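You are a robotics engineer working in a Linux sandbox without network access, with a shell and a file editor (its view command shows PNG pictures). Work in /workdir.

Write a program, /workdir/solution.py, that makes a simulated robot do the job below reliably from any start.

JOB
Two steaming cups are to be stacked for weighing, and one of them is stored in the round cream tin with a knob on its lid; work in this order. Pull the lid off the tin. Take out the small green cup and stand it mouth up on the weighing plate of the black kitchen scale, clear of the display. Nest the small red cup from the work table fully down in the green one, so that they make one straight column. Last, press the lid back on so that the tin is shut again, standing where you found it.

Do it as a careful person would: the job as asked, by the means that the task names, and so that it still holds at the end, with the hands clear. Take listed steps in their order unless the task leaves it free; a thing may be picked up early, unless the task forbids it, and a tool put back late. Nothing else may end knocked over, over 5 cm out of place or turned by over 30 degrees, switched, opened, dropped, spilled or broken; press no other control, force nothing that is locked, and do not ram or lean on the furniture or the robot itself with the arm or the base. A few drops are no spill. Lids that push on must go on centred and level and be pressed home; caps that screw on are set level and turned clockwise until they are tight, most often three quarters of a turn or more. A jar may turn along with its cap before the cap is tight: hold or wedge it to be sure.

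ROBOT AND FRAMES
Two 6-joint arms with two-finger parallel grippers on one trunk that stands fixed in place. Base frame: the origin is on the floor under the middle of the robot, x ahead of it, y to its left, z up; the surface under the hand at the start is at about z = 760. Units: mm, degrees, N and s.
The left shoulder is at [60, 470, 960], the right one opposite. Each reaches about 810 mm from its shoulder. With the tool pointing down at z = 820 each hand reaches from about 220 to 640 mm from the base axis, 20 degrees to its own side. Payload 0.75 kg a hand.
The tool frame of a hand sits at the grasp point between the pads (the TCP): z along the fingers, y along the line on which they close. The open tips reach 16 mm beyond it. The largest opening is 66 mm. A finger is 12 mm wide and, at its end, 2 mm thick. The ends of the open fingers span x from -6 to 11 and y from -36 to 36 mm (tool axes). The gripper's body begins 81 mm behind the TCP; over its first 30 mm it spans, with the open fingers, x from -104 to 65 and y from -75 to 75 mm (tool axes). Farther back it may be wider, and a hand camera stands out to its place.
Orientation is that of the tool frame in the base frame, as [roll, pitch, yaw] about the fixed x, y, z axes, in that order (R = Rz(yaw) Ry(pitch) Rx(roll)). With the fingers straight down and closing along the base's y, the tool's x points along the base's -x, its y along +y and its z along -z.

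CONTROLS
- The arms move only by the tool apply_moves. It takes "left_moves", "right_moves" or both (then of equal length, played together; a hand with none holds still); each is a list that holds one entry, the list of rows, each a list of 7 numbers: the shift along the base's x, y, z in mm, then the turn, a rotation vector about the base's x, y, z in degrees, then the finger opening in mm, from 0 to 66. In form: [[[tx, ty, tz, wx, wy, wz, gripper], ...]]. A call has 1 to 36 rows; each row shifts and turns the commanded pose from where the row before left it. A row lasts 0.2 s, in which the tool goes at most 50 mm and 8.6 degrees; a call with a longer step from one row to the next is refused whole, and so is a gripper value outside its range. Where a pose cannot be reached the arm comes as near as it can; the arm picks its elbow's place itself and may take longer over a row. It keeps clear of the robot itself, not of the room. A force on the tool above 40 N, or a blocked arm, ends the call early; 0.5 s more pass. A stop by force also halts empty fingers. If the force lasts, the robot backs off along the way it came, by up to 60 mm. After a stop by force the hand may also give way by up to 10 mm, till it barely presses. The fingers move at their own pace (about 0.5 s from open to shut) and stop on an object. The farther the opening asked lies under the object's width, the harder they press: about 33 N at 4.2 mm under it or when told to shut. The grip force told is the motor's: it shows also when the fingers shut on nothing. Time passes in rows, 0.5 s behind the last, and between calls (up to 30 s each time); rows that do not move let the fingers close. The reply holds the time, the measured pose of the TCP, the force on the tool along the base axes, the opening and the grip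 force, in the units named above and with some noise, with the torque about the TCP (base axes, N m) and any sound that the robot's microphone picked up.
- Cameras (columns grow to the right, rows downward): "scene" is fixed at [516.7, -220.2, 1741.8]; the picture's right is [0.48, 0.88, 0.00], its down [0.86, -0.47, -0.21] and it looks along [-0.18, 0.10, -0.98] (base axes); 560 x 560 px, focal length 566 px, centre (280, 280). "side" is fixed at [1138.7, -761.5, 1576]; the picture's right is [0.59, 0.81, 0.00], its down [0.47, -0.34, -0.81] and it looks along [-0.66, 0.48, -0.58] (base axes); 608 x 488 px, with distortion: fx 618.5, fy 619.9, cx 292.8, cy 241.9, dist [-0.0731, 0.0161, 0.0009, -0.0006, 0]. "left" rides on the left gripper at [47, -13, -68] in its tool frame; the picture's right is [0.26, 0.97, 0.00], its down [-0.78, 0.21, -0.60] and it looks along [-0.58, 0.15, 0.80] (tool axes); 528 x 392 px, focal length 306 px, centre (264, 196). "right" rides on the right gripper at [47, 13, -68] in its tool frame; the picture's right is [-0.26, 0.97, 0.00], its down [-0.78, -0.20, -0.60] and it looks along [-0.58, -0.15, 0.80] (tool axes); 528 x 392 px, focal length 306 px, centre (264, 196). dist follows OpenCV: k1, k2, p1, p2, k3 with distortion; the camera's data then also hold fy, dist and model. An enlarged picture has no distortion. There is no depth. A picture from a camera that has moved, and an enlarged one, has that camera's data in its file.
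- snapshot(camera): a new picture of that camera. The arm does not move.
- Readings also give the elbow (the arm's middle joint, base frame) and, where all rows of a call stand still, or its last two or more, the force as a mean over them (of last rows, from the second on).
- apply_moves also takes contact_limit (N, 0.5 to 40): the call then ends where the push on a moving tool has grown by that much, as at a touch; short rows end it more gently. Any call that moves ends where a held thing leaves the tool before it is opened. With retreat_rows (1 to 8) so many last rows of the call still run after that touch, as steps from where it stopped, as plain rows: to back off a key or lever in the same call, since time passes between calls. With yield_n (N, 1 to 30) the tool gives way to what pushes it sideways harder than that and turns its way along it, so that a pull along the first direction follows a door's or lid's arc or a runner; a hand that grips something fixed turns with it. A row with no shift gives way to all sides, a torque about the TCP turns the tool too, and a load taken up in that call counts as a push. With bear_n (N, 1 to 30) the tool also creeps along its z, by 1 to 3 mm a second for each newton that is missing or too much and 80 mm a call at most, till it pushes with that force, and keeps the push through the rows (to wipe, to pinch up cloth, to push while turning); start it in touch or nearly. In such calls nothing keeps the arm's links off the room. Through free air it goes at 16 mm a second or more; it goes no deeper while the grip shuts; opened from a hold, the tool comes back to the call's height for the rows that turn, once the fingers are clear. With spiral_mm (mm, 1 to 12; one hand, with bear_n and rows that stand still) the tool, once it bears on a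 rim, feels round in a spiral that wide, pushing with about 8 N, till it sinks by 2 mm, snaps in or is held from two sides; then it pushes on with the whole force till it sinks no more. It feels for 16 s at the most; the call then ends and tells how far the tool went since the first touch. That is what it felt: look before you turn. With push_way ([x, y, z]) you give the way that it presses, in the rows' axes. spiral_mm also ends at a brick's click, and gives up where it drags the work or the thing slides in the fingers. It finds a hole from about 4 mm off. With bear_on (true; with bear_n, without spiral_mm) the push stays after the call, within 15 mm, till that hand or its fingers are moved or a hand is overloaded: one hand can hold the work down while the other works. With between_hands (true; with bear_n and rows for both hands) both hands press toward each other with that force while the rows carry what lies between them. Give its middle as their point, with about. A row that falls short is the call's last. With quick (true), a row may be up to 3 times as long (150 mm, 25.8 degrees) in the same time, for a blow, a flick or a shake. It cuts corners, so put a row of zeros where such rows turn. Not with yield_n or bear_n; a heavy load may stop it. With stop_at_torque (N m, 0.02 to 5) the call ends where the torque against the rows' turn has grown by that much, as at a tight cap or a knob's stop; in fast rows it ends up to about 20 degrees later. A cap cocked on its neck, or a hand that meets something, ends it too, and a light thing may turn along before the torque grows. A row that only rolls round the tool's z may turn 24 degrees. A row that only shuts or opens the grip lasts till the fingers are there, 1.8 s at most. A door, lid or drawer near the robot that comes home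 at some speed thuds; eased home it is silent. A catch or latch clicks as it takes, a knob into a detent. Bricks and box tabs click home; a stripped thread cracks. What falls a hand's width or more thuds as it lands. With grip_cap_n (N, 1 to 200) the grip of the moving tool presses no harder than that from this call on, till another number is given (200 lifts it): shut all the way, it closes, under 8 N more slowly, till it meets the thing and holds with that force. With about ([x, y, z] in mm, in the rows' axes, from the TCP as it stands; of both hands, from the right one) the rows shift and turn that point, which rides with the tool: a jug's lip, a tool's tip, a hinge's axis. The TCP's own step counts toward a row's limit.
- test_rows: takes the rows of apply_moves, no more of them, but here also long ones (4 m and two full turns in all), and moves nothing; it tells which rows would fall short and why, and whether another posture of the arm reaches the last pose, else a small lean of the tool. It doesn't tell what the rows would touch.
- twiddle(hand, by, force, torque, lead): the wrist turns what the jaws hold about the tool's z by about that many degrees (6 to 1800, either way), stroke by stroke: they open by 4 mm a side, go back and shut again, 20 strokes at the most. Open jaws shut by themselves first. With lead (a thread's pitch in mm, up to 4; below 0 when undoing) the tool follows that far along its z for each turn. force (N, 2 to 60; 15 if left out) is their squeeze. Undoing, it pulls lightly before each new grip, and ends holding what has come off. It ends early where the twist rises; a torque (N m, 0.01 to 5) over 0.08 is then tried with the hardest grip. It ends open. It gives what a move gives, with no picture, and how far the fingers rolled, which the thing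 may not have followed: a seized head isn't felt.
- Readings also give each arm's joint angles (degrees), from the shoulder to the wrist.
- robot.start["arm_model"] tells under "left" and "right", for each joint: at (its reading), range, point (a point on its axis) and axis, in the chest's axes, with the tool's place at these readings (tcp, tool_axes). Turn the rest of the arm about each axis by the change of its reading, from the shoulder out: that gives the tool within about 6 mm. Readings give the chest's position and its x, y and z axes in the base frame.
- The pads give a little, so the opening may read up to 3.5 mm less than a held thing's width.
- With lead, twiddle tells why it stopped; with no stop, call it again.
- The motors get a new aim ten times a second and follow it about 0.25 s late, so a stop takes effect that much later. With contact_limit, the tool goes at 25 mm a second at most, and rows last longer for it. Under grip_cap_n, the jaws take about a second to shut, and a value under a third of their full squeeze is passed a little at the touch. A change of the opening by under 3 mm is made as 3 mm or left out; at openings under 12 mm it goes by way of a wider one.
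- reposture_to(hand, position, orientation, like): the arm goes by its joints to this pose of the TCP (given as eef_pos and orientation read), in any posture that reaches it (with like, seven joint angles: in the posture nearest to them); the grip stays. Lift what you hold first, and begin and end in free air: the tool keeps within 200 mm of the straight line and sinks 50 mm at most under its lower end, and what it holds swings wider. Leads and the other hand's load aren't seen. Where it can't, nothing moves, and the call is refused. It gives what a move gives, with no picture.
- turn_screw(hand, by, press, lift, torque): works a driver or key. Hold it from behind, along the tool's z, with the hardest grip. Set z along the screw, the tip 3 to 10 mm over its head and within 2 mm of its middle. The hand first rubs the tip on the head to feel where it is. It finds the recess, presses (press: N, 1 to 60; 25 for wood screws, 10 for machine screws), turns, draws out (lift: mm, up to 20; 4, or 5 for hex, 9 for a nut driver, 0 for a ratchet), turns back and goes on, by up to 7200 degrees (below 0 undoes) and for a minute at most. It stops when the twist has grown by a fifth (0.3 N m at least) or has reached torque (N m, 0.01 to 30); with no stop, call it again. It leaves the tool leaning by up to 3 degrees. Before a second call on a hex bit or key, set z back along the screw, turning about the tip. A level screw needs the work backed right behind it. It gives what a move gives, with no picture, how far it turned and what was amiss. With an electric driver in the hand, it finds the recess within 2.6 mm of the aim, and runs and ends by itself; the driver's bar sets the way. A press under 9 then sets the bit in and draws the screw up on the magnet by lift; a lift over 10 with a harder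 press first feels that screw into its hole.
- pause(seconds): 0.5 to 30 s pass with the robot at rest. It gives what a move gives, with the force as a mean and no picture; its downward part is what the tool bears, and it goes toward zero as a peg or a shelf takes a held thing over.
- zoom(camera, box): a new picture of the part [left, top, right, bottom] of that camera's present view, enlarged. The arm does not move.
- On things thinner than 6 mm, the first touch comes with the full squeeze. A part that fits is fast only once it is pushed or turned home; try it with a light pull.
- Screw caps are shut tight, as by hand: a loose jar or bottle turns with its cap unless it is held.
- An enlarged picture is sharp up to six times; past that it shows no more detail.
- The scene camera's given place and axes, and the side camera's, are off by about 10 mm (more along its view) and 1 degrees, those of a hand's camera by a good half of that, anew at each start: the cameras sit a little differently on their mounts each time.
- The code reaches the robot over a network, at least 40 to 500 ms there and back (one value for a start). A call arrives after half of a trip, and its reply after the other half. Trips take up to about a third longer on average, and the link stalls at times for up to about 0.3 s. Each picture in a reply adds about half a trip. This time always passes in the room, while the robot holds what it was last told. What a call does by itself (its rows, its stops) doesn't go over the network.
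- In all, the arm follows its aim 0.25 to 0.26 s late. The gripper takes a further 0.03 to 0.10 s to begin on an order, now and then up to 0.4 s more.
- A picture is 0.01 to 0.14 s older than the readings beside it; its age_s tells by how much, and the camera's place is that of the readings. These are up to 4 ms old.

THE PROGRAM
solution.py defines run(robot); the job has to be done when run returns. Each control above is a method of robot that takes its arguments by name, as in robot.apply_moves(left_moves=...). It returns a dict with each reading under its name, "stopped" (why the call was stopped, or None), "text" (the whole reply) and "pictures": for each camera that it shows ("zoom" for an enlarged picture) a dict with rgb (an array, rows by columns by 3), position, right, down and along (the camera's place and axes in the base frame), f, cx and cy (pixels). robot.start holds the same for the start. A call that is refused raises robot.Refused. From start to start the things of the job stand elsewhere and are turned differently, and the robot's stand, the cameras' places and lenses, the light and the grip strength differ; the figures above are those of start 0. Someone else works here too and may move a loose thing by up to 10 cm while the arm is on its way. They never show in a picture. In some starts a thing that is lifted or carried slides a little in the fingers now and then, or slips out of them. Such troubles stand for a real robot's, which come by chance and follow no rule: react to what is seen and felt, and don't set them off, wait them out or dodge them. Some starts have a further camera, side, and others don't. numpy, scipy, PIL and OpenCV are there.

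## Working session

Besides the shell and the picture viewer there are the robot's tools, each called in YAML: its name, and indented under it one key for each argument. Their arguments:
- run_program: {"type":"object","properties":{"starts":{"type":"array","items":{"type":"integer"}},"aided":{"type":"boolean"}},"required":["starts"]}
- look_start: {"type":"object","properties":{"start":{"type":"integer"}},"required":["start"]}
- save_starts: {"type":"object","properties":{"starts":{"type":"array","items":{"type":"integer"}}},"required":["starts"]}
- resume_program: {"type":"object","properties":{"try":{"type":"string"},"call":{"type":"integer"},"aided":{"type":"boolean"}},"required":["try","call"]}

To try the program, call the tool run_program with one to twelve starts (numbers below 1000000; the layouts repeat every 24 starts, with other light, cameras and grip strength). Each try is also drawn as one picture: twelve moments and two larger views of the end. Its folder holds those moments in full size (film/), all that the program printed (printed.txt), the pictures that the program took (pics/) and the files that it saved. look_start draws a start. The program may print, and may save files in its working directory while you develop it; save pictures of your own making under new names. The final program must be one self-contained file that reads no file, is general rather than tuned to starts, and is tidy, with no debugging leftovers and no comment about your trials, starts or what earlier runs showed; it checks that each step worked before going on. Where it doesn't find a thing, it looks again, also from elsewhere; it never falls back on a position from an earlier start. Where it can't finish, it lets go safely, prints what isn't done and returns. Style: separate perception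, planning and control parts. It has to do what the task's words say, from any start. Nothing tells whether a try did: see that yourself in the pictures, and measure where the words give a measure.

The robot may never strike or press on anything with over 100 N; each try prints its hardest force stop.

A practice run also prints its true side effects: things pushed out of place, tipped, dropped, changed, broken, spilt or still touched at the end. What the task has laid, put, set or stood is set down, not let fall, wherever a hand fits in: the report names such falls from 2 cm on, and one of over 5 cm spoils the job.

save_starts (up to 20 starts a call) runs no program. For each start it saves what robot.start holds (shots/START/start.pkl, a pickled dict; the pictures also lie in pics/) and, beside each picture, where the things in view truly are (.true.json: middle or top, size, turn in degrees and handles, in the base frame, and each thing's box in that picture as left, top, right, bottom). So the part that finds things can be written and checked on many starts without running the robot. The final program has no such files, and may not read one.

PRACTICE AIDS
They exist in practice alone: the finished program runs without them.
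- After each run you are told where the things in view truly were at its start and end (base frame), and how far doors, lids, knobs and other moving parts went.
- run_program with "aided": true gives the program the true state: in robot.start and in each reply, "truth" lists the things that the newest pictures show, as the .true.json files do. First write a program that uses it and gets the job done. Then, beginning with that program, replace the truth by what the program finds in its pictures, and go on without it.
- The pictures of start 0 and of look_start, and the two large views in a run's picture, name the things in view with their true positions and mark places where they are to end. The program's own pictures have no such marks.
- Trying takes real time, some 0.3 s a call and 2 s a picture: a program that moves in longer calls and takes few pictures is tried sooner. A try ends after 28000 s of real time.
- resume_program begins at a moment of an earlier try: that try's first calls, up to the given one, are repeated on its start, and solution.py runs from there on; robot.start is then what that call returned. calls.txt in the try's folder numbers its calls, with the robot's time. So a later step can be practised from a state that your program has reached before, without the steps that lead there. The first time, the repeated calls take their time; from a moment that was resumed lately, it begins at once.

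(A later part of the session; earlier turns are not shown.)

run_program:
  starts: [0,1,2,5,8,13,16,22]
  aided: true

```text
start 0: the program ran to its end; ended at 227 s after 154 calls; force stops 0; side effects: none; picture: runs/021_start0/film.png
truly, at the start (base frame, mm): sample tin middle [526.0, -360.0, 800.0], turned -90.0 degrees; kitchen scale pan top [544.0, -160.0, 778.0], turned -90.0 degrees; steaming cup middle [403.0, 39.0, 775.0], turned -106.0 degrees; lid middle [526.0, -360.0, 848.0], turned -90.0 degrees; raw noodle nest middle [317.0, 255.0, 769.0]; kitchen scale tare button middle [440.0, -215.0, 779.0], slid to -0.0 (shut 0.0, open 2.0); kitchen scale middle [526.0, -160.0, 769.0], turned -90.0 degrees; noodle press plunger middle [439.0, 328.0, 800.0], turned -127.0 degrees; noodle press barrel middle [405.0, 355.0, 799.0], turned -127.0 degrees; raw noodle nest middle [257.0, 313.0, 769.0]; bamboo tray middle [376.0, 349.0, 765.0], turned -57.0 degrees; mesh steaming mat middle [355.0, 356.0, 767.0], its own corners [[271.0, 507.0, 774.0], [219.0, 244.0, 774.0], [489.0, 262.0, 765.0], [493.0, 494.0, 773.0]], 100% lying open; die cap middle [370.0, 382.0, 797.0], turned -127.0 degrees; raw noodle nest middle [351.0, 377.0, 768.0]
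truly, at the end (base frame, mm): sample tin middle [528.0, -361.0, 800.0], turned -90.0 degrees; steaming cup middle [549.0, -164.0, 793.0], turned -94.0 degrees; kitchen scale pan top [544.0, -160.0, 778.0], turned -90.0 degrees; steaming cup middle [549.0, -164.0, 804.0], turned -152.0 degrees; cup top [549.0, -164.0, 782.0], turned -94.0 degrees; die cap middle [370.0, 382.0, 797.0], turned -127.0 degrees; raw noodle nest middle [340.0, 472.0, 770.0]; raw noodle nest middle [273.0, 414.0, 769.0]; raw noodle nest middle [351.0, 377.0, 768.0]; raw noodle nest middle [432.0, 471.0, 770.0]; noodle press barrel middle [405.0, 355.0, 799.0], turned -127.0 degrees; mesh steaming mat middle [355.0, 356.0, 767.0], its own corners [[271.0, 507.0, 774.0], [219.0, 244.0, 774.0], [489.0, 262.0, 765.0], [493.0, 494.0, 773.0]], 100% lying open; lid middle [529.0, -362.0, 847.0], turned -89.0 degrees; bamboo tray middle [376.0, 349.0, 765.0], turned -57.0 degrees; raw noodle nest middle [257.0, 313.0, 769.0]; noodle press plunger middle [439.0, 328.0, 800.0], turned -127.0 degrees
truly, parts that move: kitchen scale tare button slides from 0 (shut) to 2 (open) mm: -0 at the start, -0 to -0 on the way, -0 at the end
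NEST gap -0.3 [ 1.8  1.1 11.7] 0.9 | SHUT [ 2.6  0.5 -0.9] 0.3 | The job is done.

start 1: the program ran to its end; ended at 220 s after 147 calls; force stops 0; side effects: none; picture: runs/021_start1/film.png
truly, at the start (base frame, mm): sample tin middle [546.0, -360.0, 800.0], turned -90.0 degrees; kitchen scale pan top [564.0, -160.0, 778.0], turned -90.0 degrees; steaming cup middle [495.0, 14.0, 775.0], turned -45.0 degrees; kitchen scale tare button middle [460.0, -215.0, 779.0], slid to -0.0 (shut 0.0, open 2.0); raw noodle nest middle [317.0, 255.0, 769.0]; kitchen scale middle [546.0, -160.0, 769.0], turned -90.0 degrees; lid middle [546.0, -360.0, 848.0], turned -90.0 degrees; noodle press plunger middle [439.0, 328.0, 800.0], turned -127.0 degrees; noodle press barrel middle [405.0, 355.0, 799.0], turned -127.0 degrees; raw noodle nest middle [257.0, 313.0, 769.0]; bamboo tray middle [376.0, 349.0, 765.0], turned -57.0 degrees; mesh steaming mat middle [355.0, 356.0, 767.0], its own corners [[271.0, 507.0, 774.0], [219.0, 244.0, 774.0], [490.0, 262.0, 765.0], [494.0, 494.0, 773.0]], 100% lying open; raw noodle nest middle [351.0, 377.0, 768.0]
truly, at the end (base frame, mm): sample tin middle [548.0, -362.0, 800.0], turned -91.0 degrees; steaming cup middle [565.0, -169.0, 793.0], turned -122.0 degrees; kitchen scale pan top [564.0, -160.0, 778.0], turned -90.0 degrees; steaming cup middle [565.0, -169.0, 804.0], turned -87.0 degrees; cup top [565.0, -169.0, 782.0], turned -122.0 degrees; raw noodle nest middle [273.0, 414.0, 769.0]; raw noodle nest middle [351.0, 377.0, 768.0]; noodle press barrel middle [405.0, 355.0, 799.0], turned -127.0 degrees; mesh steaming mat middle [355.0, 356.0, 767.0], its own corners [[271.0, 507.0, 774.0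], [219.0, 244.0, 774.0], [490.0, 262.0, 765.0], [494.0, 494.0, 773.0]], 100% lying open; lid middle [549.0, -362.0, 849.0], turned -89.0 degrees; bamboo tray middle [376.0, 349.0, 765.0], turned -57.0 degrees; raw noodle nest middle [257.0, 313.0, 769.0]; noodle press plunger middle [439.0, 328.0, 800.0], turned -127.0 degrees; raw noodle nest middle [317.0, 255.0, 769.0]; kitchen scale tare button middle [460.0, -215.0, 779.0], slid to -0.0 (shut 0.0, open 2.0)
truly, parts that move: kitchen scale tare button slides from 0 (shut) to 2 (open) mm: -0 at the start, -0 to -0 on the way, -0 at the end; dial turns from 0 (shut) to 355 (open) degrees: 0 at the start, 0 to 0 on the way, 0 at the end
NEST gap -0.4 [-0.   1.7 11.1] 0.5 | SHUT [3.3 0.4 0.8] 0.4 | The job is done.

start 2: the program ran to its end; ended at 230 s after 179 calls; force stops 0; side effects: none; picture: runs/021_start2/film.png
truly, at the start (base frame, mm): sample tin middle [450.0, -245.0, 800.0], turned -90.0 degrees; kitchen scale pan top [468.0, -45.0, 778.0], turned -90.0 degrees; steaming cup middle [513.0, 185.0, 775.0], turned 84.0 degrees; kitchen scale tare button middle [364.0, -100.0, 779.0], slid to -0.0 (shut 0.0, open 2.0); lid middle [450.0, -245.0, 848.0], turned -90.0 degrees; kitchen scale middle [450.0, -45.0, 769.0], turned -90.0 degrees
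truly, at the end (base frame, mm): sample tin middle [453.0, -243.0, 800.0], turned -90.0 degrees; steaming cup middle [476.0, -59.0, 793.0], turned -109.0 degrees; kitchen scale pan top [468.0, -45.0, 778.0], turned -90.0 degrees; steaming cup middle [477.0, -59.0, 805.0], turned 146.0 degrees; cup top [476.0, -59.0, 782.0], turned -109.0 degrees; raw noodle nest middle [317.0, 455.0, 769.0]; mesh steaming mat middle [355.0, 556.0, 767.0], its own corners [[271.0, 707.0, 774.0], [219.0, 444.0, 774.0], [489.0, 462.0, 765.0], [493.0, 694.0, 773.0]], 100% lying open; bamboo tray middle [376.0, 549.0, 765.0], turned -57.0 degrees; lid middle [453.0, -243.0, 848.0], turned -90.0 degrees
truly, parts that move: kitchen scale tare button slides from 0 (shut) to 2 (open) mm: -0 at the start, -0 to -0 on the way, -0 at the end; dial turns from 0 (shut) to 355 (open) degrees: 0 at the start, 0 to 0 on the way, 0 at the end
Trying again: stopped in row 7 (left hand): the held thing left the tool; the commanded po | NEST gap -0.7 [ 2.5 -0.1 12.6] 2.2 | SHUT [2.8 2.  0. ] 0.3 | The job is done.

start 5: the program ran to its end; ended at 435 s after 349 calls; force stops 0; side effects: none; picture: runs/021_start5/film.png
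truly, at the start (base frame, mm): sample tin middle [450.0, -126.0, 800.0], turned -90.0 degrees; kitchen scale pan top [468.0, 74.0, 778.0], turned -90.0 degrees; steaming cup middle [432.0, 214.0, 775.0], turned 150.0 degrees; lid middle [450.0, -126.0, 848.0], turned -90.0 degrees; kitchen scale tare button middle [364.0, 19.0, 779.0], slid to -0.0 (shut 0.0, open 2.0); kitchen scale middle [450.0, 74.0, 769.0], turned -90.0 degrees
truly, at the end (base frame, mm): sample tin middle [449.0, -126.0, 800.0], turned -90.0 degrees; steaming cup middle [470.0, 55.0, 793.0], turned -32.0 degrees; kitchen scale pan top [468.0, 74.0, 778.0], turned -90.0 degrees; steaming cup middle [432.0, 214.0, 775.0], turned 150.0 degrees; cup top [470.0, 55.0, 782.0], turned -32.0 degrees; die cap middle [370.0, 582.0, 797.0], turned -127.0 degrees; noodle press barrel middle [405.0, 555.0, 799.0], turned -127.0 degrees; raw noodle nest middle [317.0, 455.0, 769.0]; raw noodle nest middle [257.0, 513.0, 769.0]; noodle press plunger middle [440.0, 528.0, 800.0], turned -127.0 degrees; raw noodle nest middle [351.0, 577.0, 768.0]; mesh steaming mat middle [355.0, 556.0, 767.0], its own corners [[271.0, 707.0, 774.0], [219.0, 444.0, 774.0], [490.0, 462.0, 765.0], [494.0, 694.0, 773.0]], 100% lying open; bamboo tray middle [376.0, 549.0, 765.0], turned -57.0 degrees; raw noodle nest middle [273.0, 614.0, 769.0]; lid middle [466.0, -373.0, 782.0], turned -117.0 degrees
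truly, parts that move: kitchen scale tare button slides from 0 (shut) to 2 (open) mm: -0 at the start, -0 to -0 on the way, -0 at the end; dial turns from 0 (shut) to 355 (open) degrees: 0 at the start, 0 to 0 on the way, 0 at the end
Trying again: the lid is not in the fingers | Trying again: the red cup is not in the fingers | Trying again: the red cup is not in the fingers | Trying again: the red cup is not in the fingers | Trying again: the red cup is not in the fingers | Trying again: the red cup is not in the fingers | Trying again: the red cup is not in the fingers | Trying again: the red cup is not in the fingers | Trying again: the red cup is not in the fingers | Trying again: the red cup is not in the fingers | Trying again: the red cup is not in the fingers | Trying again: the red cup is not in the fingers | Tryi

start 8: the program ran to its end; ended at 379 s after 277 calls; force stops 4, the hardest at 40 N; side effects: none; picture: runs/021_start8/film.png
truly, at the start (base frame, mm): sample tin middle [450.0, -277.0, 800.0], turned -90.0 degrees; kitchen scale pan top [468.0, -77.0, 778.0], turned -90.0 degrees; steaming cup middle [502.0, 91.0, 775.0], turned 150.0 degrees; lid middle [450.0, -277.0, 848.0], turned -90.0 degrees; kitchen scale tare button middle [364.0, -132.0, 779.0], slid to -0.0 (shut 0.0, open 2.0); kitchen scale middle [450.0, -77.0, 769.0], turned -90.0 degrees
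truly, at the end (base frame, mm): sample tin middle [455.0, -272.0, 800.0], turned -89.0 degrees; steaming cup middle [411.0, -48.0, 793.0], turned -83.0 degrees; kitchen scale pan top [468.0, -77.0, 778.0], turned -90.0 degrees; steaming cup middle [411.0, -48.0, 804.0], turned 108.0 degrees; cup top [411.0, -48.0, 782.0], turned -83.0 degrees; die cap middle [370.0, 582.0, 797.0], turned -127.0 degrees; noodle press barrel middle [405.0, 555.0, 799.0], turned -127.0 degrees; raw noodle nest middle [317.0, 455.0, 769.0]; raw noodle nest middle [257.0, 513.0, 769.0]; noodle press plunger middle [439.0, 528.0, 800.0], turned -127.0 degrees; raw noodle nest middle [351.0, 577.0, 768.0]; mesh steaming mat middle [355.0, 556.0, 767.0], its own corners [[271.0, 707.0, 774.0], [219.0, 444.0, 774.0], [489.0, 462.0, 765.0], [493.0, 694.0, 773.0]], 100% lying open; bamboo tray middle [376.0, 549.0, 765.0], turned -57.0 degrees; raw noodle nest middle [273.0, 614.0, 769.0]; lid middle [455.0, -272.0, 847.0], turned -90.0 degrees; raw noodle nest middle [340.0, 672.0, 770.0]
truly, parts that move: kitchen scale tare button slides from 0 (shut) to 2 (open) mm: -0 at the start, -0 to -0 on the way, -0 at the end
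Trying again: the green cup is not where it was seen | NEST gap -0.3 [4.4 2.8 8.8] 0.8 | Trying again: stopped in row 3 (right hand): the force on the tool passed its limit at 40  | Trying again: stopped in row 2 (right hand): the force on the tool passed its limit at 40  | Trying again: the tin is not where it was seen | Trying again: stopped in row 3 (right hand): the force on the tool passed its limit at 40  | Trying again: stopped in row 3 (right hand): the force on the tool passed its limit at 40  | SHUT [ 1.   4.4 -0.4] 0.8 | The job is done.

start 13: the program ran to its end; ended at 76 s after 56 calls; force stops 0; side effects: none; picture: runs/021_start13/film.png
truly, at the start (base frame, mm): sample tin middle [440.0, -210.0, 800.0], turned -90.0 degrees; kitchen scale pan top [458.0, -10.0, 778.0], turned -90.0 degrees; steaming cup middle [437.0, 188.0, 775.0], turned 40.0 degrees; lid middle [440.0, -210.0, 848.0], turned -90.0 degrees; kitchen scale tare button middle [354.0, -65.0, 779.0], slid to -0.0 (shut 0.0, open 2.0); kitchen scale middle [440.0, -10.0, 769.0], turned -90.0 degrees; dial middle [830.0, -320.0, 808.0], turned to 0.0 degrees (shut 0.0, open 355.0); raw noodle nest middle [467.0, 405.0, 769.0]
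truly, at the end (base frame, mm): sample tin middle [440.0, -210.0, 800.0], turned -90.0 degrees; steaming cup middle [440.0, -210.0, 779.0], turned -90.0 degrees; kitchen scale pan top [458.0, -10.0, 778.0], turned -90.0 degrees; steaming cup middle [437.0, 188.0, 775.0], turned 40.0 degrees; cup top [440.0, -210.0, 768.0], turned -90.0 degrees; raw noodle nest middle [467.0, 405.0, 769.0]; raw noodle nest middle [407.0, 463.0, 769.0]; die cap middle [520.0, 532.0, 797.0], turned -127.0 degrees; noodle press barrel middle [555.0, 505.0, 799.0], turned -127.0 degrees; noodle press plunger middle [590.0, 478.0, 800.0], turned -127.0 degrees; mesh steaming mat middle [505.0, 506.0, 767.0], its own corners [[421.0, 657.0, 774.0], [369.0, 394.0, 774.0], [640.0, 412.0, 765.0], [644.0, 644.0, 773.0]], 100% lying open; bamboo tray middle [526.0, 499.0, 765.0], turned -57.0 degrees; raw noodle nest middle [501.0, 527.0, 768.0]; raw noodle nest middle [423.0, 564.0, 769.0]; lid middle [501.0, -418.0, 782.0], turned -118.0 degrees; raw noodle nest middle [490.0, 622.0, 770.0]
truly, parts that move: kitchen scale tare button slides from 0 (shut) to 2 (open) mm: -0 at the start, -0 to -0 on the way, -0 at the end; dial turns from 0 (shut) to 355 (open) degrees: 0 at the start, 0 to 0 on the way, 0 at the end
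CRASH Traceback (most recent call last):

start 16: the program ran to its end; ended at 260 s after 195 calls; force stops 2, the hardest at 40 N; side effects: none; picture: runs/021_start16/film.png
truly, at the start (base frame, mm): sample tin middle [450.0, -72.0, 800.0], turned -90.0 degrees; kitchen scale pan top [468.0, 128.0, 778.0], turned -90.0 degrees; steaming cup middle [472.0, 273.0, 775.0], turned 161.0 degrees; lid middle [450.0, -72.0, 848.0], turned -90.0 degrees; kitchen scale tare button middle [364.0, 73.0, 779.0], slid to -0.0 (shut 0.0, open 2.0); kitchen scale middle [450.0, 128.0, 769.0], turned -90.0 degrees; raw noodle nest middle [317.0, 505.0, 769.0]
truly, at the end (base frame, mm): sample tin middle [451.0, -67.0, 800.0], turned -91.0 degrees; steaming cup middle [466.0, 123.0, 793.0], turned -26.0 degrees; kitchen scale pan top [468.0, 128.0, 778.0], turned -90.0 degrees; steaming cup middle [466.0, 123.0, 804.0], turned 116.0 degrees; cup top [466.0, 123.0, 782.0], turned -26.0 degrees; raw noodle nest middle [317.0, 505.0, 769.0]; raw noodle nest middle [257.0, 563.0, 769.0]; noodle press barrel middle [405.0, 605.0, 799.0], turned -127.0 degrees; die cap middle [370.0, 632.0, 797.0], turned -127.0 degrees; noodle press plunger middle [440.0, 578.0, 800.0], turned -127.0 degrees; mesh steaming mat middle [355.0, 606.0, 767.0], its own corners [[271.0, 757.0, 774.0], [219.0, 494.0, 774.0], [490.0, 512.0, 765.0], [494.0, 744.0, 773.0]], 100% lying open; bamboo tray middle [376.0, 599.0, 765.0], turned -57.0 degrees; raw noodle nest middle [351.0, 627.0, 768.0]; raw noodle nest middle [273.0, 664.0, 769.0]; raw noodle nest middle [340.0, 722.0, 770.0]; raw noodle nest middle [433.0, 721.0, 770.0]
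truly, parts that move: kitchen scale tare button slides from 0 (shut) to 2 (open) mm: -0 at the start, -0 to -0 on the way, -0 at the end; dial turns from 0 (shut) to 355 (open) degrees: 0 at the start, 0 to 0 on the way, 0 at the end
Trying again: stopped in row 6 (right hand): the force on the tool passed its limit at 40  | Trying again: stopped in row 2 (right hand): the force on the tool passed its limit at 40  | NEST gap -1.3 [-1.9  0.5 11.2] 0.2 | SHUT [ 2.9  4.2 -0.2] 0.4 | The job is done.

start 22: the program ran to its end; ended at 709 s after 563 calls; force stops 3, the hardest at 47 N; side effects: none; picture: runs/021_start22/film.png
truly, at the start (base frame, mm): sample tin middle [331.0, -360.0, 800.0], turned -90.0 degrees; kitchen scale pan top [349.0, -160.0, 778.0], turned -90.0 degrees; steaming cup middle [284.0, -23.0, 775.0], turned -89.0 degrees; die cap middle [370.0, 382.0, 797.0], turned -127.0 degrees; raw noodle nest middle [432.0, 471.0, 770.0]; raw noodle nest middle [340.0, 472.0, 770.0]; noodle press barrel middle [405.0, 355.0, 799.0], turned -127.0 degrees; lid middle [331.0, -360.0, 848.0], turned -90.0 degrees; raw noodle nest middle [351.0, 377.0, 768.0]; mesh steaming mat middle [355.0, 356.0, 767.0], its own corners [[271.0, 507.0, 774.0], [219.0, 244.0, 774.0], [489.0, 262.0, 765.0], [493.0, 494.0, 773.0]], 100% lying open; noodle press plunger middle [439.0, 328.0, 800.0], turned -127.0 degrees; bamboo tray middle [376.0, 349.0, 765.0], turned -57.0 degrees; raw noodle nest middle [273.0, 414.0, 769.0]; raw noodle nest middle [257.0, 313.0, 769.0]; raw noodle nest middle [317.0, 255.0, 769.0]; kitchen scale tare button middle [245.0, -215.0, 779.0], slid to -0.0 (shut 0.0, open 2.0)
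truly, at the end (base frame, mm): sample tin middle [336.0, -357.0, 800.0], turned -89.0 degrees; steaming cup middle [352.0, -158.0, 793.0], turned -24.0 degrees; kitchen scale pan top [349.0, -160.0, 778.0], turned -90.0 degrees; steaming cup middle [352.0, -158.0, 804.0], turned -78.0 degrees; cup top [352.0, -158.0, 782.0], turned -24.0 degrees; lid middle [347.0, -455.0, 821.0], turned -118.0 degrees; die cap middle [370.0, 382.0, 797.0], turned -127.0 degrees; raw noodle nest middle [340.0, 472.0, 770.0]; raw noodle nest middle [273.0, 414.0, 769.0]; raw noodle nest middle [351.0, 377.0, 768.0]; raw noodle nest middle [432.0, 471.0, 770.0]; mesh steaming mat middle [355.0, 356.0, 767.0], its own corners [[271.0, 507.0, 774.0], [219.0, 244.0, 774.0], [489.0, 262.0, 765.0], [493.0, 494.0, 773.0]], 100% lying open; noodle press barrel middle [405.0, 355.0, 799.0], turned -127.0 degrees; bamboo tray middle [376.0, 349.0, 765.0], turned -57.0 degrees; raw noodle nest middle [257.0, 313.0, 769.0]; noodle press plunger middle [439.0, 328.0, 800.0], turned -127.0 degrees
truly, parts that move: kitchen scale tare button slides from 0 (shut) to 2 (open) mm: -0 at the start, -0 to -0 on the way, -0 at the end; dial turns from 0 (shut) to 355 (open) degrees: 0 at the start, 0 to 0 on the way, 0 at the end
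NEST gap -1.7 [-0.2  1.4 10.4] 0.4 | Trying again: stopped in row 3 (right hand): the force on the tool passed its limit at 47  | Trying again: stopped in row 6 (right hand): the held thing left the tool; the commanded p | Trying again: stopped in row 3 (right hand): the force on the tool passed its limit at 47  | Trying again: stopped in row 5 (right hand): the force on the tool passed its limit at 44  | Trying again: the lid is not to be found | Trying again: the lid is not to be found | Trying again: the lid is not to be found | Trying again: the lid is not to be found | Trying again: the l
```

```bash
cd /workdir && cat > dev/d.sh <<'EOF'
# usage: d.sh RUN START FROM_PATTERN LINES
f=/workdir/runs/$1_start$2/dbg.txt
n=$(grep -n -m1 -E "$3" $f | cut -d: -f1)
sed -n "$((n-${5:-0})),$((n+${4:-30}))p" $f | cut -c1-175
EOF
echo ---13; sh dev/d.sh 021 13 place_green 14; echo ---2; sh dev/d.sh 021 2 nest_red 32; echo ---5;  sh dev/d.sh 021 5 Trying 8 6; sh dev/d.sh 021 5 nest_red 18
```

```text
---13
#34 t=44 place_green
     scale #36 None
     scale #37 None
     scale #39 None
     scale #41 None
     scale #44 None
     scale #46 None
     scale #49 None
     scale #51 None
     scale #54 None
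     scale #56 None
CRASH Traceback (most recent call last):
  File "solution.py", line 1292, in run
    try: _run(_Robot(robot))
         ~~~~^^^^^^^^^^^^^^^
---2
#78 t=102 nest_red
 #78 t=102 locate red
     fit #81 red [517.8 189.8 791.1] d [ 5.3 -2.7 -8.9] ax [-0.5 -1.2] 1.00 0.94 
   at [516.7 187.  791.2] left skew [-1.1 -0.2  0. ]  tin[450,-244,800] cup[474,-58,793] cup[513,185,775] ale[450,-45,769] lid[442,-477,782]
 #81 t=105 take_cup red left
     fit #85 red [513.7 181.3 784.7] d [-3.  -5.7 -6.5] ax [-1.8 -0.3] 0.76 0.63 
     fit #87 red [512.  183.9 788.2] d [-1.4  2.6  3.5] ax [ 1.9 -0.1] 0.87 0.69 
     fit #89 red [512.4 184.1 788.6] d [0.2 0.2 0. ] ax [ 0.9 -0.6] 0.83 0.76 
     fit #91 red [512.6 184.  788.9] d [ 0.1 -0.1 -0.1] ax [ 0.6 -0.2] 0.81 0.66 
     fit #97 red [509.4 185.2 815.6] d [-3.7  1.4 -1.6] ax [-1.7 -0.9] 0.61 0.76 
   load [  6.  -25.5  19.7] [  1.5 -21.7] w 1.9 tin[450,-244,800] cup[474,-58,793] cup[510,188,803]/1 ale[450,-45,769] lid[442,-477,782]
  !! 99 stopped in row 7 (left hand): the held thing left the tool; the commanded pose is now the measured one
Trying again: stopped in row 7 (left hand): the held thing left the tool; the commanded pose is now the measured one
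 #99 t=128 recover
     fit #101 red [504.   -1.5 865.4] d [ 1.5 -3.4 -0. ] ax [-1.8 -0.9] 0.62 0.02 BAD
     fit #101 red [494.1  10.9 865.4] d [-8.5  9.   0. ] ax [-1.8 -0.9] 0.67 0.03 BAD
#105 t=134 nest_red
 #105 t=134 locate red
     fit #108 red [536.9  79.8 793.8] d [ 4.4 -5.2 -6.2] ax [-0.3 -0.8] 0.53 0.67 
   at [536.3  78.6 794.6] left skew [-2.1 -0.5  0. ]  tin[450,-244,800] cup[474,-58,793] cup[531,76,775] ale[450,-45,769] lid[442,-477,782]
 #108 t=139 take_cup red left
     fit #113 red [531.1  73.2 790.1] d [-5.3 -5.4 -4.5] ax [0.6 2.2] 0.53 0.81 
     fit #115 red [530.5  73.3 788.8] d [-0.7 -0.2  0.3] ax [0.3 0.3] 0.86 0.78 
     fit #117 red [530.7  73.7 788.7] d [ 0.2  0.3 -0.1] ax [0.4 0.1] 0.80 0.71 
     fit #119 red [530.6  73.4 788.8] d [-0.1 -0.3 -0. ] ax [0.2 0. ] 0.83 0.72 
     fit #125 red [529.2  70.4 819.2] d [-4.1 -1.4 -2.7] ax [-1.4 -1.4] 0.61 0.87 
   load [  6.3 -25.   20.6] [  1.7 -21.8] w 2.2 tin[450,-244,800] cup[474,-58,793] cup[529,74,806]/2 ale[450,-45,769] lid[442,-477,782]
     fit #128 red [481.9 -83.8 846.3] d [-0.   0.1 -0.4] ax [ 0.2 -1. ] 0.61 0.84 
   load [  6.3 -24.8  21. ] [  2.1 -22. ] w 2.1 tin[450,-244,800] cup[474,-58,793] cup[481,-81,833]/2 ale[450,-45,769] lid[442,-477,782]
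     fit #129 green [473.6 -60.3 807.5] d [ 1.1 -2.8  7.5] ax [ 0.6 -0.3] 0.48 0.93 
     fit #131 green [474.1 -60.6 807.6] d [ 0.2 -0.2 -0.5] ax [ 0.1 -1.4] 0.53 0.88 
   gap -0.7 F [ 2.4 -3.   7.1]
     fit #141 red [476.7 -61.1 821. ] d [1.4 0.1 2.1] ax [-2.1  0.7] 0.94 0.80 
---5
     fit #18 lid [ 453.1 -129.8  862.7] d [-0.1  0.  -0.2] ax [ 0. -0.] 0.42 0.77 
     fit #22 lid [ 451.7 -131.1  885.3] d [-0.   0.1 -0.1] ax [0.2 0.4] 0.36 0.75 
   load [1.9 0.  5.3] [-0.1  0. ] w 20.3 tin[449,-127,800] cup[432,214,775] lid[449,-127,871] ale[450,74,769]
 #22 t=27 set_down right
     fit #25 lid [ 467.5 -367.1  890.7] d [ 1.4  0.3 -3.1] ax [-1.1 -1.3] 0.35 0.21 BAD
     fit #25 lid [ 465.5 -367.5  893.3] d [-0.6 -0.1 -0.5] ax [ 0.4 -3.5] 0.34 0.41 BAD
Trying again: the lid is not in the fingers
 #25 t=31 recover
#29 t=37 open_tin
 #29 t=37 locate lid
     fit #31 lid [ 459.8 -129.8  848.2] d [  3.7   3.4 -15.1] ax [0.5 1.4] 1.00 0.00 BAD
     fit #35 lid [ 447.5 -379.8  843.9] d [  7.5  -2.3 -21.1] ax [ 3.  -1.2] 1.00 0.21 BAD
     fit #35 lid [ 467.3 -381.9  797.6] d [ 2.3  0.6 -1.4] ax [-0.2  0.4] 1.00 0.88 
   at [ 466.6 -380.5  797.1] right skew [ 3.8 -2.2  0. ]  tin[449,-127,800] cup[449,-127,779] cup[432,214,775] lid[466,-373,782]
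#35 t=45 place_green
#71 t=96 nest_red
 #71 t=96 locate red
     fit #74 red [414.9 218.3 801.3] d [-0.1 -1.7  1.3] ax [4.9 1.8] 1.00 0.98 
   at [425.9 222.4 803. ] left skew [ 3.8 -2.6  0. ] UNMOUNTED tin[449,-126,800] cup[470,55,793] cup[432,214,775] ale[450,74,769] lid[466,-373,782]
 #74 t=100 take_cup red left
     fit #79 red [434.2 220.9 801. ] d [ 8.3 -1.5 -2. ] ax [-1.8  0.8] 0.78 0.76 
     fit #81 red [433.8 221.  801.3] d [-0.2  0.1 -0.4] ax [-0.2  0.6] 0.79 0.85 
     fit #83 red [433.3 221.2 801. ] d [-0.4  0.1  0.1] ax [-0.4  0.4] 0.79 0.77 
     fit #89 red [436.1 221.8 829.8] d [ 1.2  1.1 -0. ] ax [-0.5  0.1] 0.54 0.00 BAD
     fit #89 red [436.8 230.9 817.9] d [  1.9  10.1 -11.9] ax [ 0.5 -9.3] 0.64 0.53 
Trying again: the red cup is not in the fingers
 #89 t=117 recover
#93 t=122 nest_red
 #93 t=122 locate red
     fit #96 red [422.7 224.5 801.8] d [ 0.2 -0.5  1.8] ax [ 1.9 -0.8] 1.00 0.98 
   at [426.  223.1 802.7] left skew [ 4.2 -2.1  0. ] UNMOUNTED tin[449,-126,800] cup[470,55,793] cup[432,214,775] ale[450,74,769] lid[466,-373,782]
 #96 t=126 take_cup red left
     fit #101 red [434.6 221.  800.3] d [ 8.6 -2.1 -2.4] ax [-1.1  0.1] 0.78 0.64 
     fit #103 red [434.  221.1 800.8] d [-0.4  0.1 -0.3] ax [-0.3  0.6] 0.78 0.80 
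```

```bash
cd /workdir && echo ---8; sh dev/d.sh 021 8 nest_red 62; echo ---16; sh dev/d.sh 021 16 '!!' 12 10
```

```text
---8
#74 t=98 nest_red
 #74 t=98 locate red
     fit #77 red [505.   87.  792.1] d [ 5.  -3.  -7.9] ax [0.8 0.9] 1.00 0.94 
   at [506.8  89.  792.5] left skew [1. 0. 0.] UNMOUNTED tin[450,-277,800] cup[459,-65,793] cup[502,91,775] ale[450,-77,769] lid[440,-462,782]
 #77 t=102 take_cup red left
     fit #81 red [500.4  85.9 792.1] d [-6.4 -3.1 -0.4] ax [-1.9  1.3] 0.87 0.64 
     fit #83 red [500.7  86.1 789. ] d [ 0.6 -0.  -0.3] ax [2.7 0.9] 0.81 0.66 
     fit #85 red [501.3  86.1 790.8] d [ 0.4 -0.  -0.5] ax [1.1 0.1] 0.83 0.72 
     fit #91 red [499.4  84.2 820.2] d [-0.9 -0.7 -1.1] ax [ 0.2 -2.2] 0.61 0.87 
   load [ 1.6 26.8 19.7] [-2.7 21.6] w 1.9 tin[450,-277,800] cup[459,-65,793] cup[500,90,803]/2 ale[450,-77,769] lid[440,-462,782]
     fit #94 red [487.4 -83.7 846.7] d [-0.   0.1 -0.3] ax [ 0.7 -2.5] 0.61 0.93 
   load [ 1.7 26.6 19.9] [-2.5 22. ] w 1.9 tin[450,-277,800] cup[459,-65,793] cup[491,-79,831]/2 ale[450,-77,769] lid[440,-462,782]
     fit #95 green [455.6 -68.3 810.3] d [ 8.1  6.7 10.3] ax [-0.1 -0.7] 0.40 0.92 
     fit #97 green [463.9 -71.6 811. ] d [ 8.3 -3.   0.1] ax [0. 0.] 0.67 0.05 BAD
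Trying again: the green cup is not where it was seen
 #97 t=126 recover
     fit #99 red [478.1 -96.6 918.7] d [-0.1 -0.3  0. ] ax [-2.8  2.8] 0.61 0.95 
   load [ 1.5 26.8 20. ] [-2.8 21.9] w 1.9 tin[450,-277,800] cup[423,-48,793] cup[483,-93,902]/5 ale[450,-77,769] lid[440,-462,782]
#99 t=128 nest_red
     fit #101 red [475.5 -75.7 818.1] d [-0.   0.5  0.3] ax [ 3.  -3.9] 0.61 0.87 
   load [ 1.8 26.5 19.6] [-2.7 21.8] w 1.9 tin[450,-277,800] cup[423,-48,793] cup[479,-70,801]/4 ale[450,-77,769] lid[440,-462,782]
     fit #102 green [417.9 -53.8 808.7] d [-38.1   5.1  -3.1] ax [-1.1  0.9] 0.48 0.79 
     fit #104 green [407.  -49.  809.8] d [-10.8   4.6   1.4] ax [ 0.1 -1.2] 0.51 0.93 
     fit #106 green [406.8 -49.4 809.9] d [-0.2 -0.  -0.6] ax [-0.7 -0.8] 0.59 0.83 
   gap -0.3 F [-1.2  1.7  5.3]
     fit #118 red [411.1 -46.8 818.9] d [ 3.5  4.6 -2.1] ax [-0.7  0.3] 1.00 0.70 
NEST gap -0.3 [4.4 2.8 8.8] 0.8
#118 t=149 shut_tin
 #118 t=149 locate tin
     fit #122 tin [ 355.2 -190.   834.8] d [12.7 -5.  -5.2] ax [-0.8  0.3] 0.21 0.32 BAD
     fit #122 tin [761.  -29.9 841.7] d [ -4.  -12.4   1.7] ax [0.9 0.3] 1.00 0.23 BAD
     fit #122 tin [ 449.6 -271.7  839.6] d [ 1.1  1.6 -0.5] ax [-1.6 -1.2] 0.89 0.94 
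   at [ 447.3 -273.5  838.6] right skew [-3.6  3.   0. ]  tin[450,-277,800] cup[411,-48,793] cup[411,-48,804]/1 lid[440,-462,782] ale[450,-77,769]
     fit #124 tin [ 437.3 -171.5  848.2] d [-0.2 13.5  8.2] ax [-0.9 -0.2] 0.41 0.14 BAD
     fit #124 tin [716.4 -82.1 836.7] d [ -6.1 -17.1  -3.3] ax [0.5 3.4] 0.53 0.46 BAD
     fit #124 tin [ 448.4 -274.8  839.9] d [ 1.1 -1.3  1.3] ax [-0.2 -0. ] 0.67 0.94 
 #124 t=161 locate lid
     fit #127 lid [ 439.7 -462.   798. ] d [ 2.2  0.5 -1. ] ax [0.5 0.4] 0.87 0.75 
   at [ 441.1 -461.   798.6] right skew [-3.2  2.5  0. ]  tin[450,-277,800] cup[411,-48,793] cup[411,-48,804]/1 lid[440,-462,782]
 #127 t=165 take_lid right
     fit #129 lid [ 440.8 -463.3  798.6] d [-0.3 -2.3  0. ] ax [-0.   0.6] 0.49 0.67 
     fit #132 lid [ 440.9 -463.7  798.5] d [ 0.1 -0.7 -0.2] ax [-0.2  0.2] 0.34 0.83 
     fit #136 lid [ 439.9 -463.3  827.8] d [-0.   0.8  0.1] ax [0.3 0. ] 0.26 0.84 
   load [ 1.6 -0.   5.9] [-0.3  0.4] w 20.2 tin[450,-277,800] cup[411,-48,793] cup[411,-48,804]/1 lid[439,-463,811]
 #136 t=176 seat_lid right
     fit #139 lid [ 434.7 -281.4  903.1] d [0.1 0.  0.1] ax [-0.3 -0. ] 0.28 0.76 
   load [ 1.5 -0.1  5.8] [-0.2  0.3] w 20.2 tin[450,-277,800] cup[411,-48,793] cup[411,-48,804]/1 lid[437,-285,886]/1 ale[450,-77,769]
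   gap 0.2 F [ 2.1  1.  11.6]
  !! 146 stopped in row 3 (right hand): the force on the tool passed its limit at 40 N (the readings are from after the stop); the commanded pose is now the measured one
Trying again: stopped in row 3 (right hand): the force on the tool passed its limit at 40 N (the readings are from after the stop); the commanded pose is now the measured one
 #146 t=192 recover
     fit #148 lid [ 454.2 -271.9  879.6] d [ 0.5 -0.2  0.2] ax [-1.1  1.1] 0.26 0.42 BAD
     fit #148 lid [ 453.2 -271.9  881.6] d [-0.4 -0.1  2.2] ax [ 0.2 -0.1] 0.25 0.80 
   load [1.9 0.  3.6] [-0.7  0. ] w 18.9 tin[453,-276,800] cup[411,-48,793] cup[411,-48,804]/1 lid[455,-275,864] ale[450,-77,769]
#148 t=194 shut_tin
 #148 t=194 set_down right
     fit #151 lid [ 440.9 -455.4  894.9] d [-0.1  0.1 -0.1] ax [-0.2 -0.1] 0.27 0.66 
   load [2.  0.2 3.6] [-0.6  0.2] w 18.9 tin[453,-276,800] cup[411,-48,793] cup[411,-48,804]/1 lid[440,-456,878]/1
   gap -0.3 F [-0.4 -1.  16.4]
 #162 t=214 locate tin
     fit #165 tin [ 352.2 -189.7  826. ] d [  2.2 -12.2 -14. ] ax [-0.4  1.4] 0.41 0.24 BAD
     fit #165 tin [741.8   2.5 829.1] d [ 21.8   5.  -10.9] ax [ 3.2 -0.6] 0.60 0.47 BAD
     fit #165 tin [ 448.7 -269.4  839.2] d [ 0.4  5.4 -0.7] ax [-0.5 -1.6] 0.91 0.93 
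---16
     fit #51 tin [450.5 -75.4 840. ] d [ -4.5 -10.4  -0. ] ax [-0.6 -0.2] 0.72 0.91 
 #51 t=68 take_cup green right
     fit #55 green [451.5 -76.  792.6] d [ 0.4 -0.6 -1.1] ax [2.1 1. ] 0.84 0.67 
     fit #57 green [451.9 -75.6 792.6] d [-0.2  0.1 -0. ] ax [0.6 0.1] 0.84 0.83 
     fit #59 green [452.  -75.5 792.4] d [-0.   0.1 -0.2] ax [-0.2 -0.1] 0.83 0.64 
     fit #65 green [454.7 -81.9 814.4] d [-1.7  1.   0.3] ax [ 13.9 -14.7] 0.58 0.52 
   load [  3.  -26.   12.7] [  0.4 -20.3] w 3.8 tin[449,-72,800] cup[449,-75,803]/22 cup[472,273,775] ale[450,128,769] lid[471,-283,782]
 #65 t=84 set_down right
     fit #68 green [444.6  88.  879.5] d [ 0.3 -0.5  1.6] ax [4.6 2.9] 0.57 0.80 
   load [  3.6 -26.3  11.2] [  1.9 -23.6] w 4.1 tin[449,-72,800] cup[441,91,863]/5 cup[472,273,775] ale[450,128,769]
  !! 69 stopped in row 6 (right hand): the force on the tool passed its limit at 40 N (the readings are from after the stop); the commanded pose is now the measured one
Trying again: stopped in row 6 (right hand): the force on the tool passed its limit at 40 N (the readings are from after the stop); the commanded pose is now the measured one
 #69 t=92 recover
     fit #71 green [455.2 106.9 895.6] d [ 0.   0.4 -0.3] ax [-2.6 -2.9] 0.58 0.79 
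   load [  3.3 -26.4  11.6] [  1.7 -24. ] w 3.8 tin[449,-72,800] cup[453,112,878]/5 cup[472,273,775] ale[450,128,769]
#71 t=94 place_green
 #71 t=94 set_down right
     fit #73 green [445.5  87.2 836.8] d [ 0.7  0.4 -0.5] ax [-2.5  0.2] 0.57 0.69 
   load [  3.2 -27.   12.4] [  1.9 -23.3] w 3.8 tin[449,-72,800] cup[442,92,820]/4 cup[472,273,775] ale[450,128,769]
   gap 3.2 F [2.7 6.  5. ]
  !! 81 stopped in row 2 (right hand): the force on the tool passed its limit at 40 N (the readings are from after the stop); the commanded pose is now the measured one
Trying again: stopped in row 2 (right hand): the force on the tool passed its limit at 40 N (the readings are from after the stop); the commanded pose is now the measured one
 #81 t=107 recover
```

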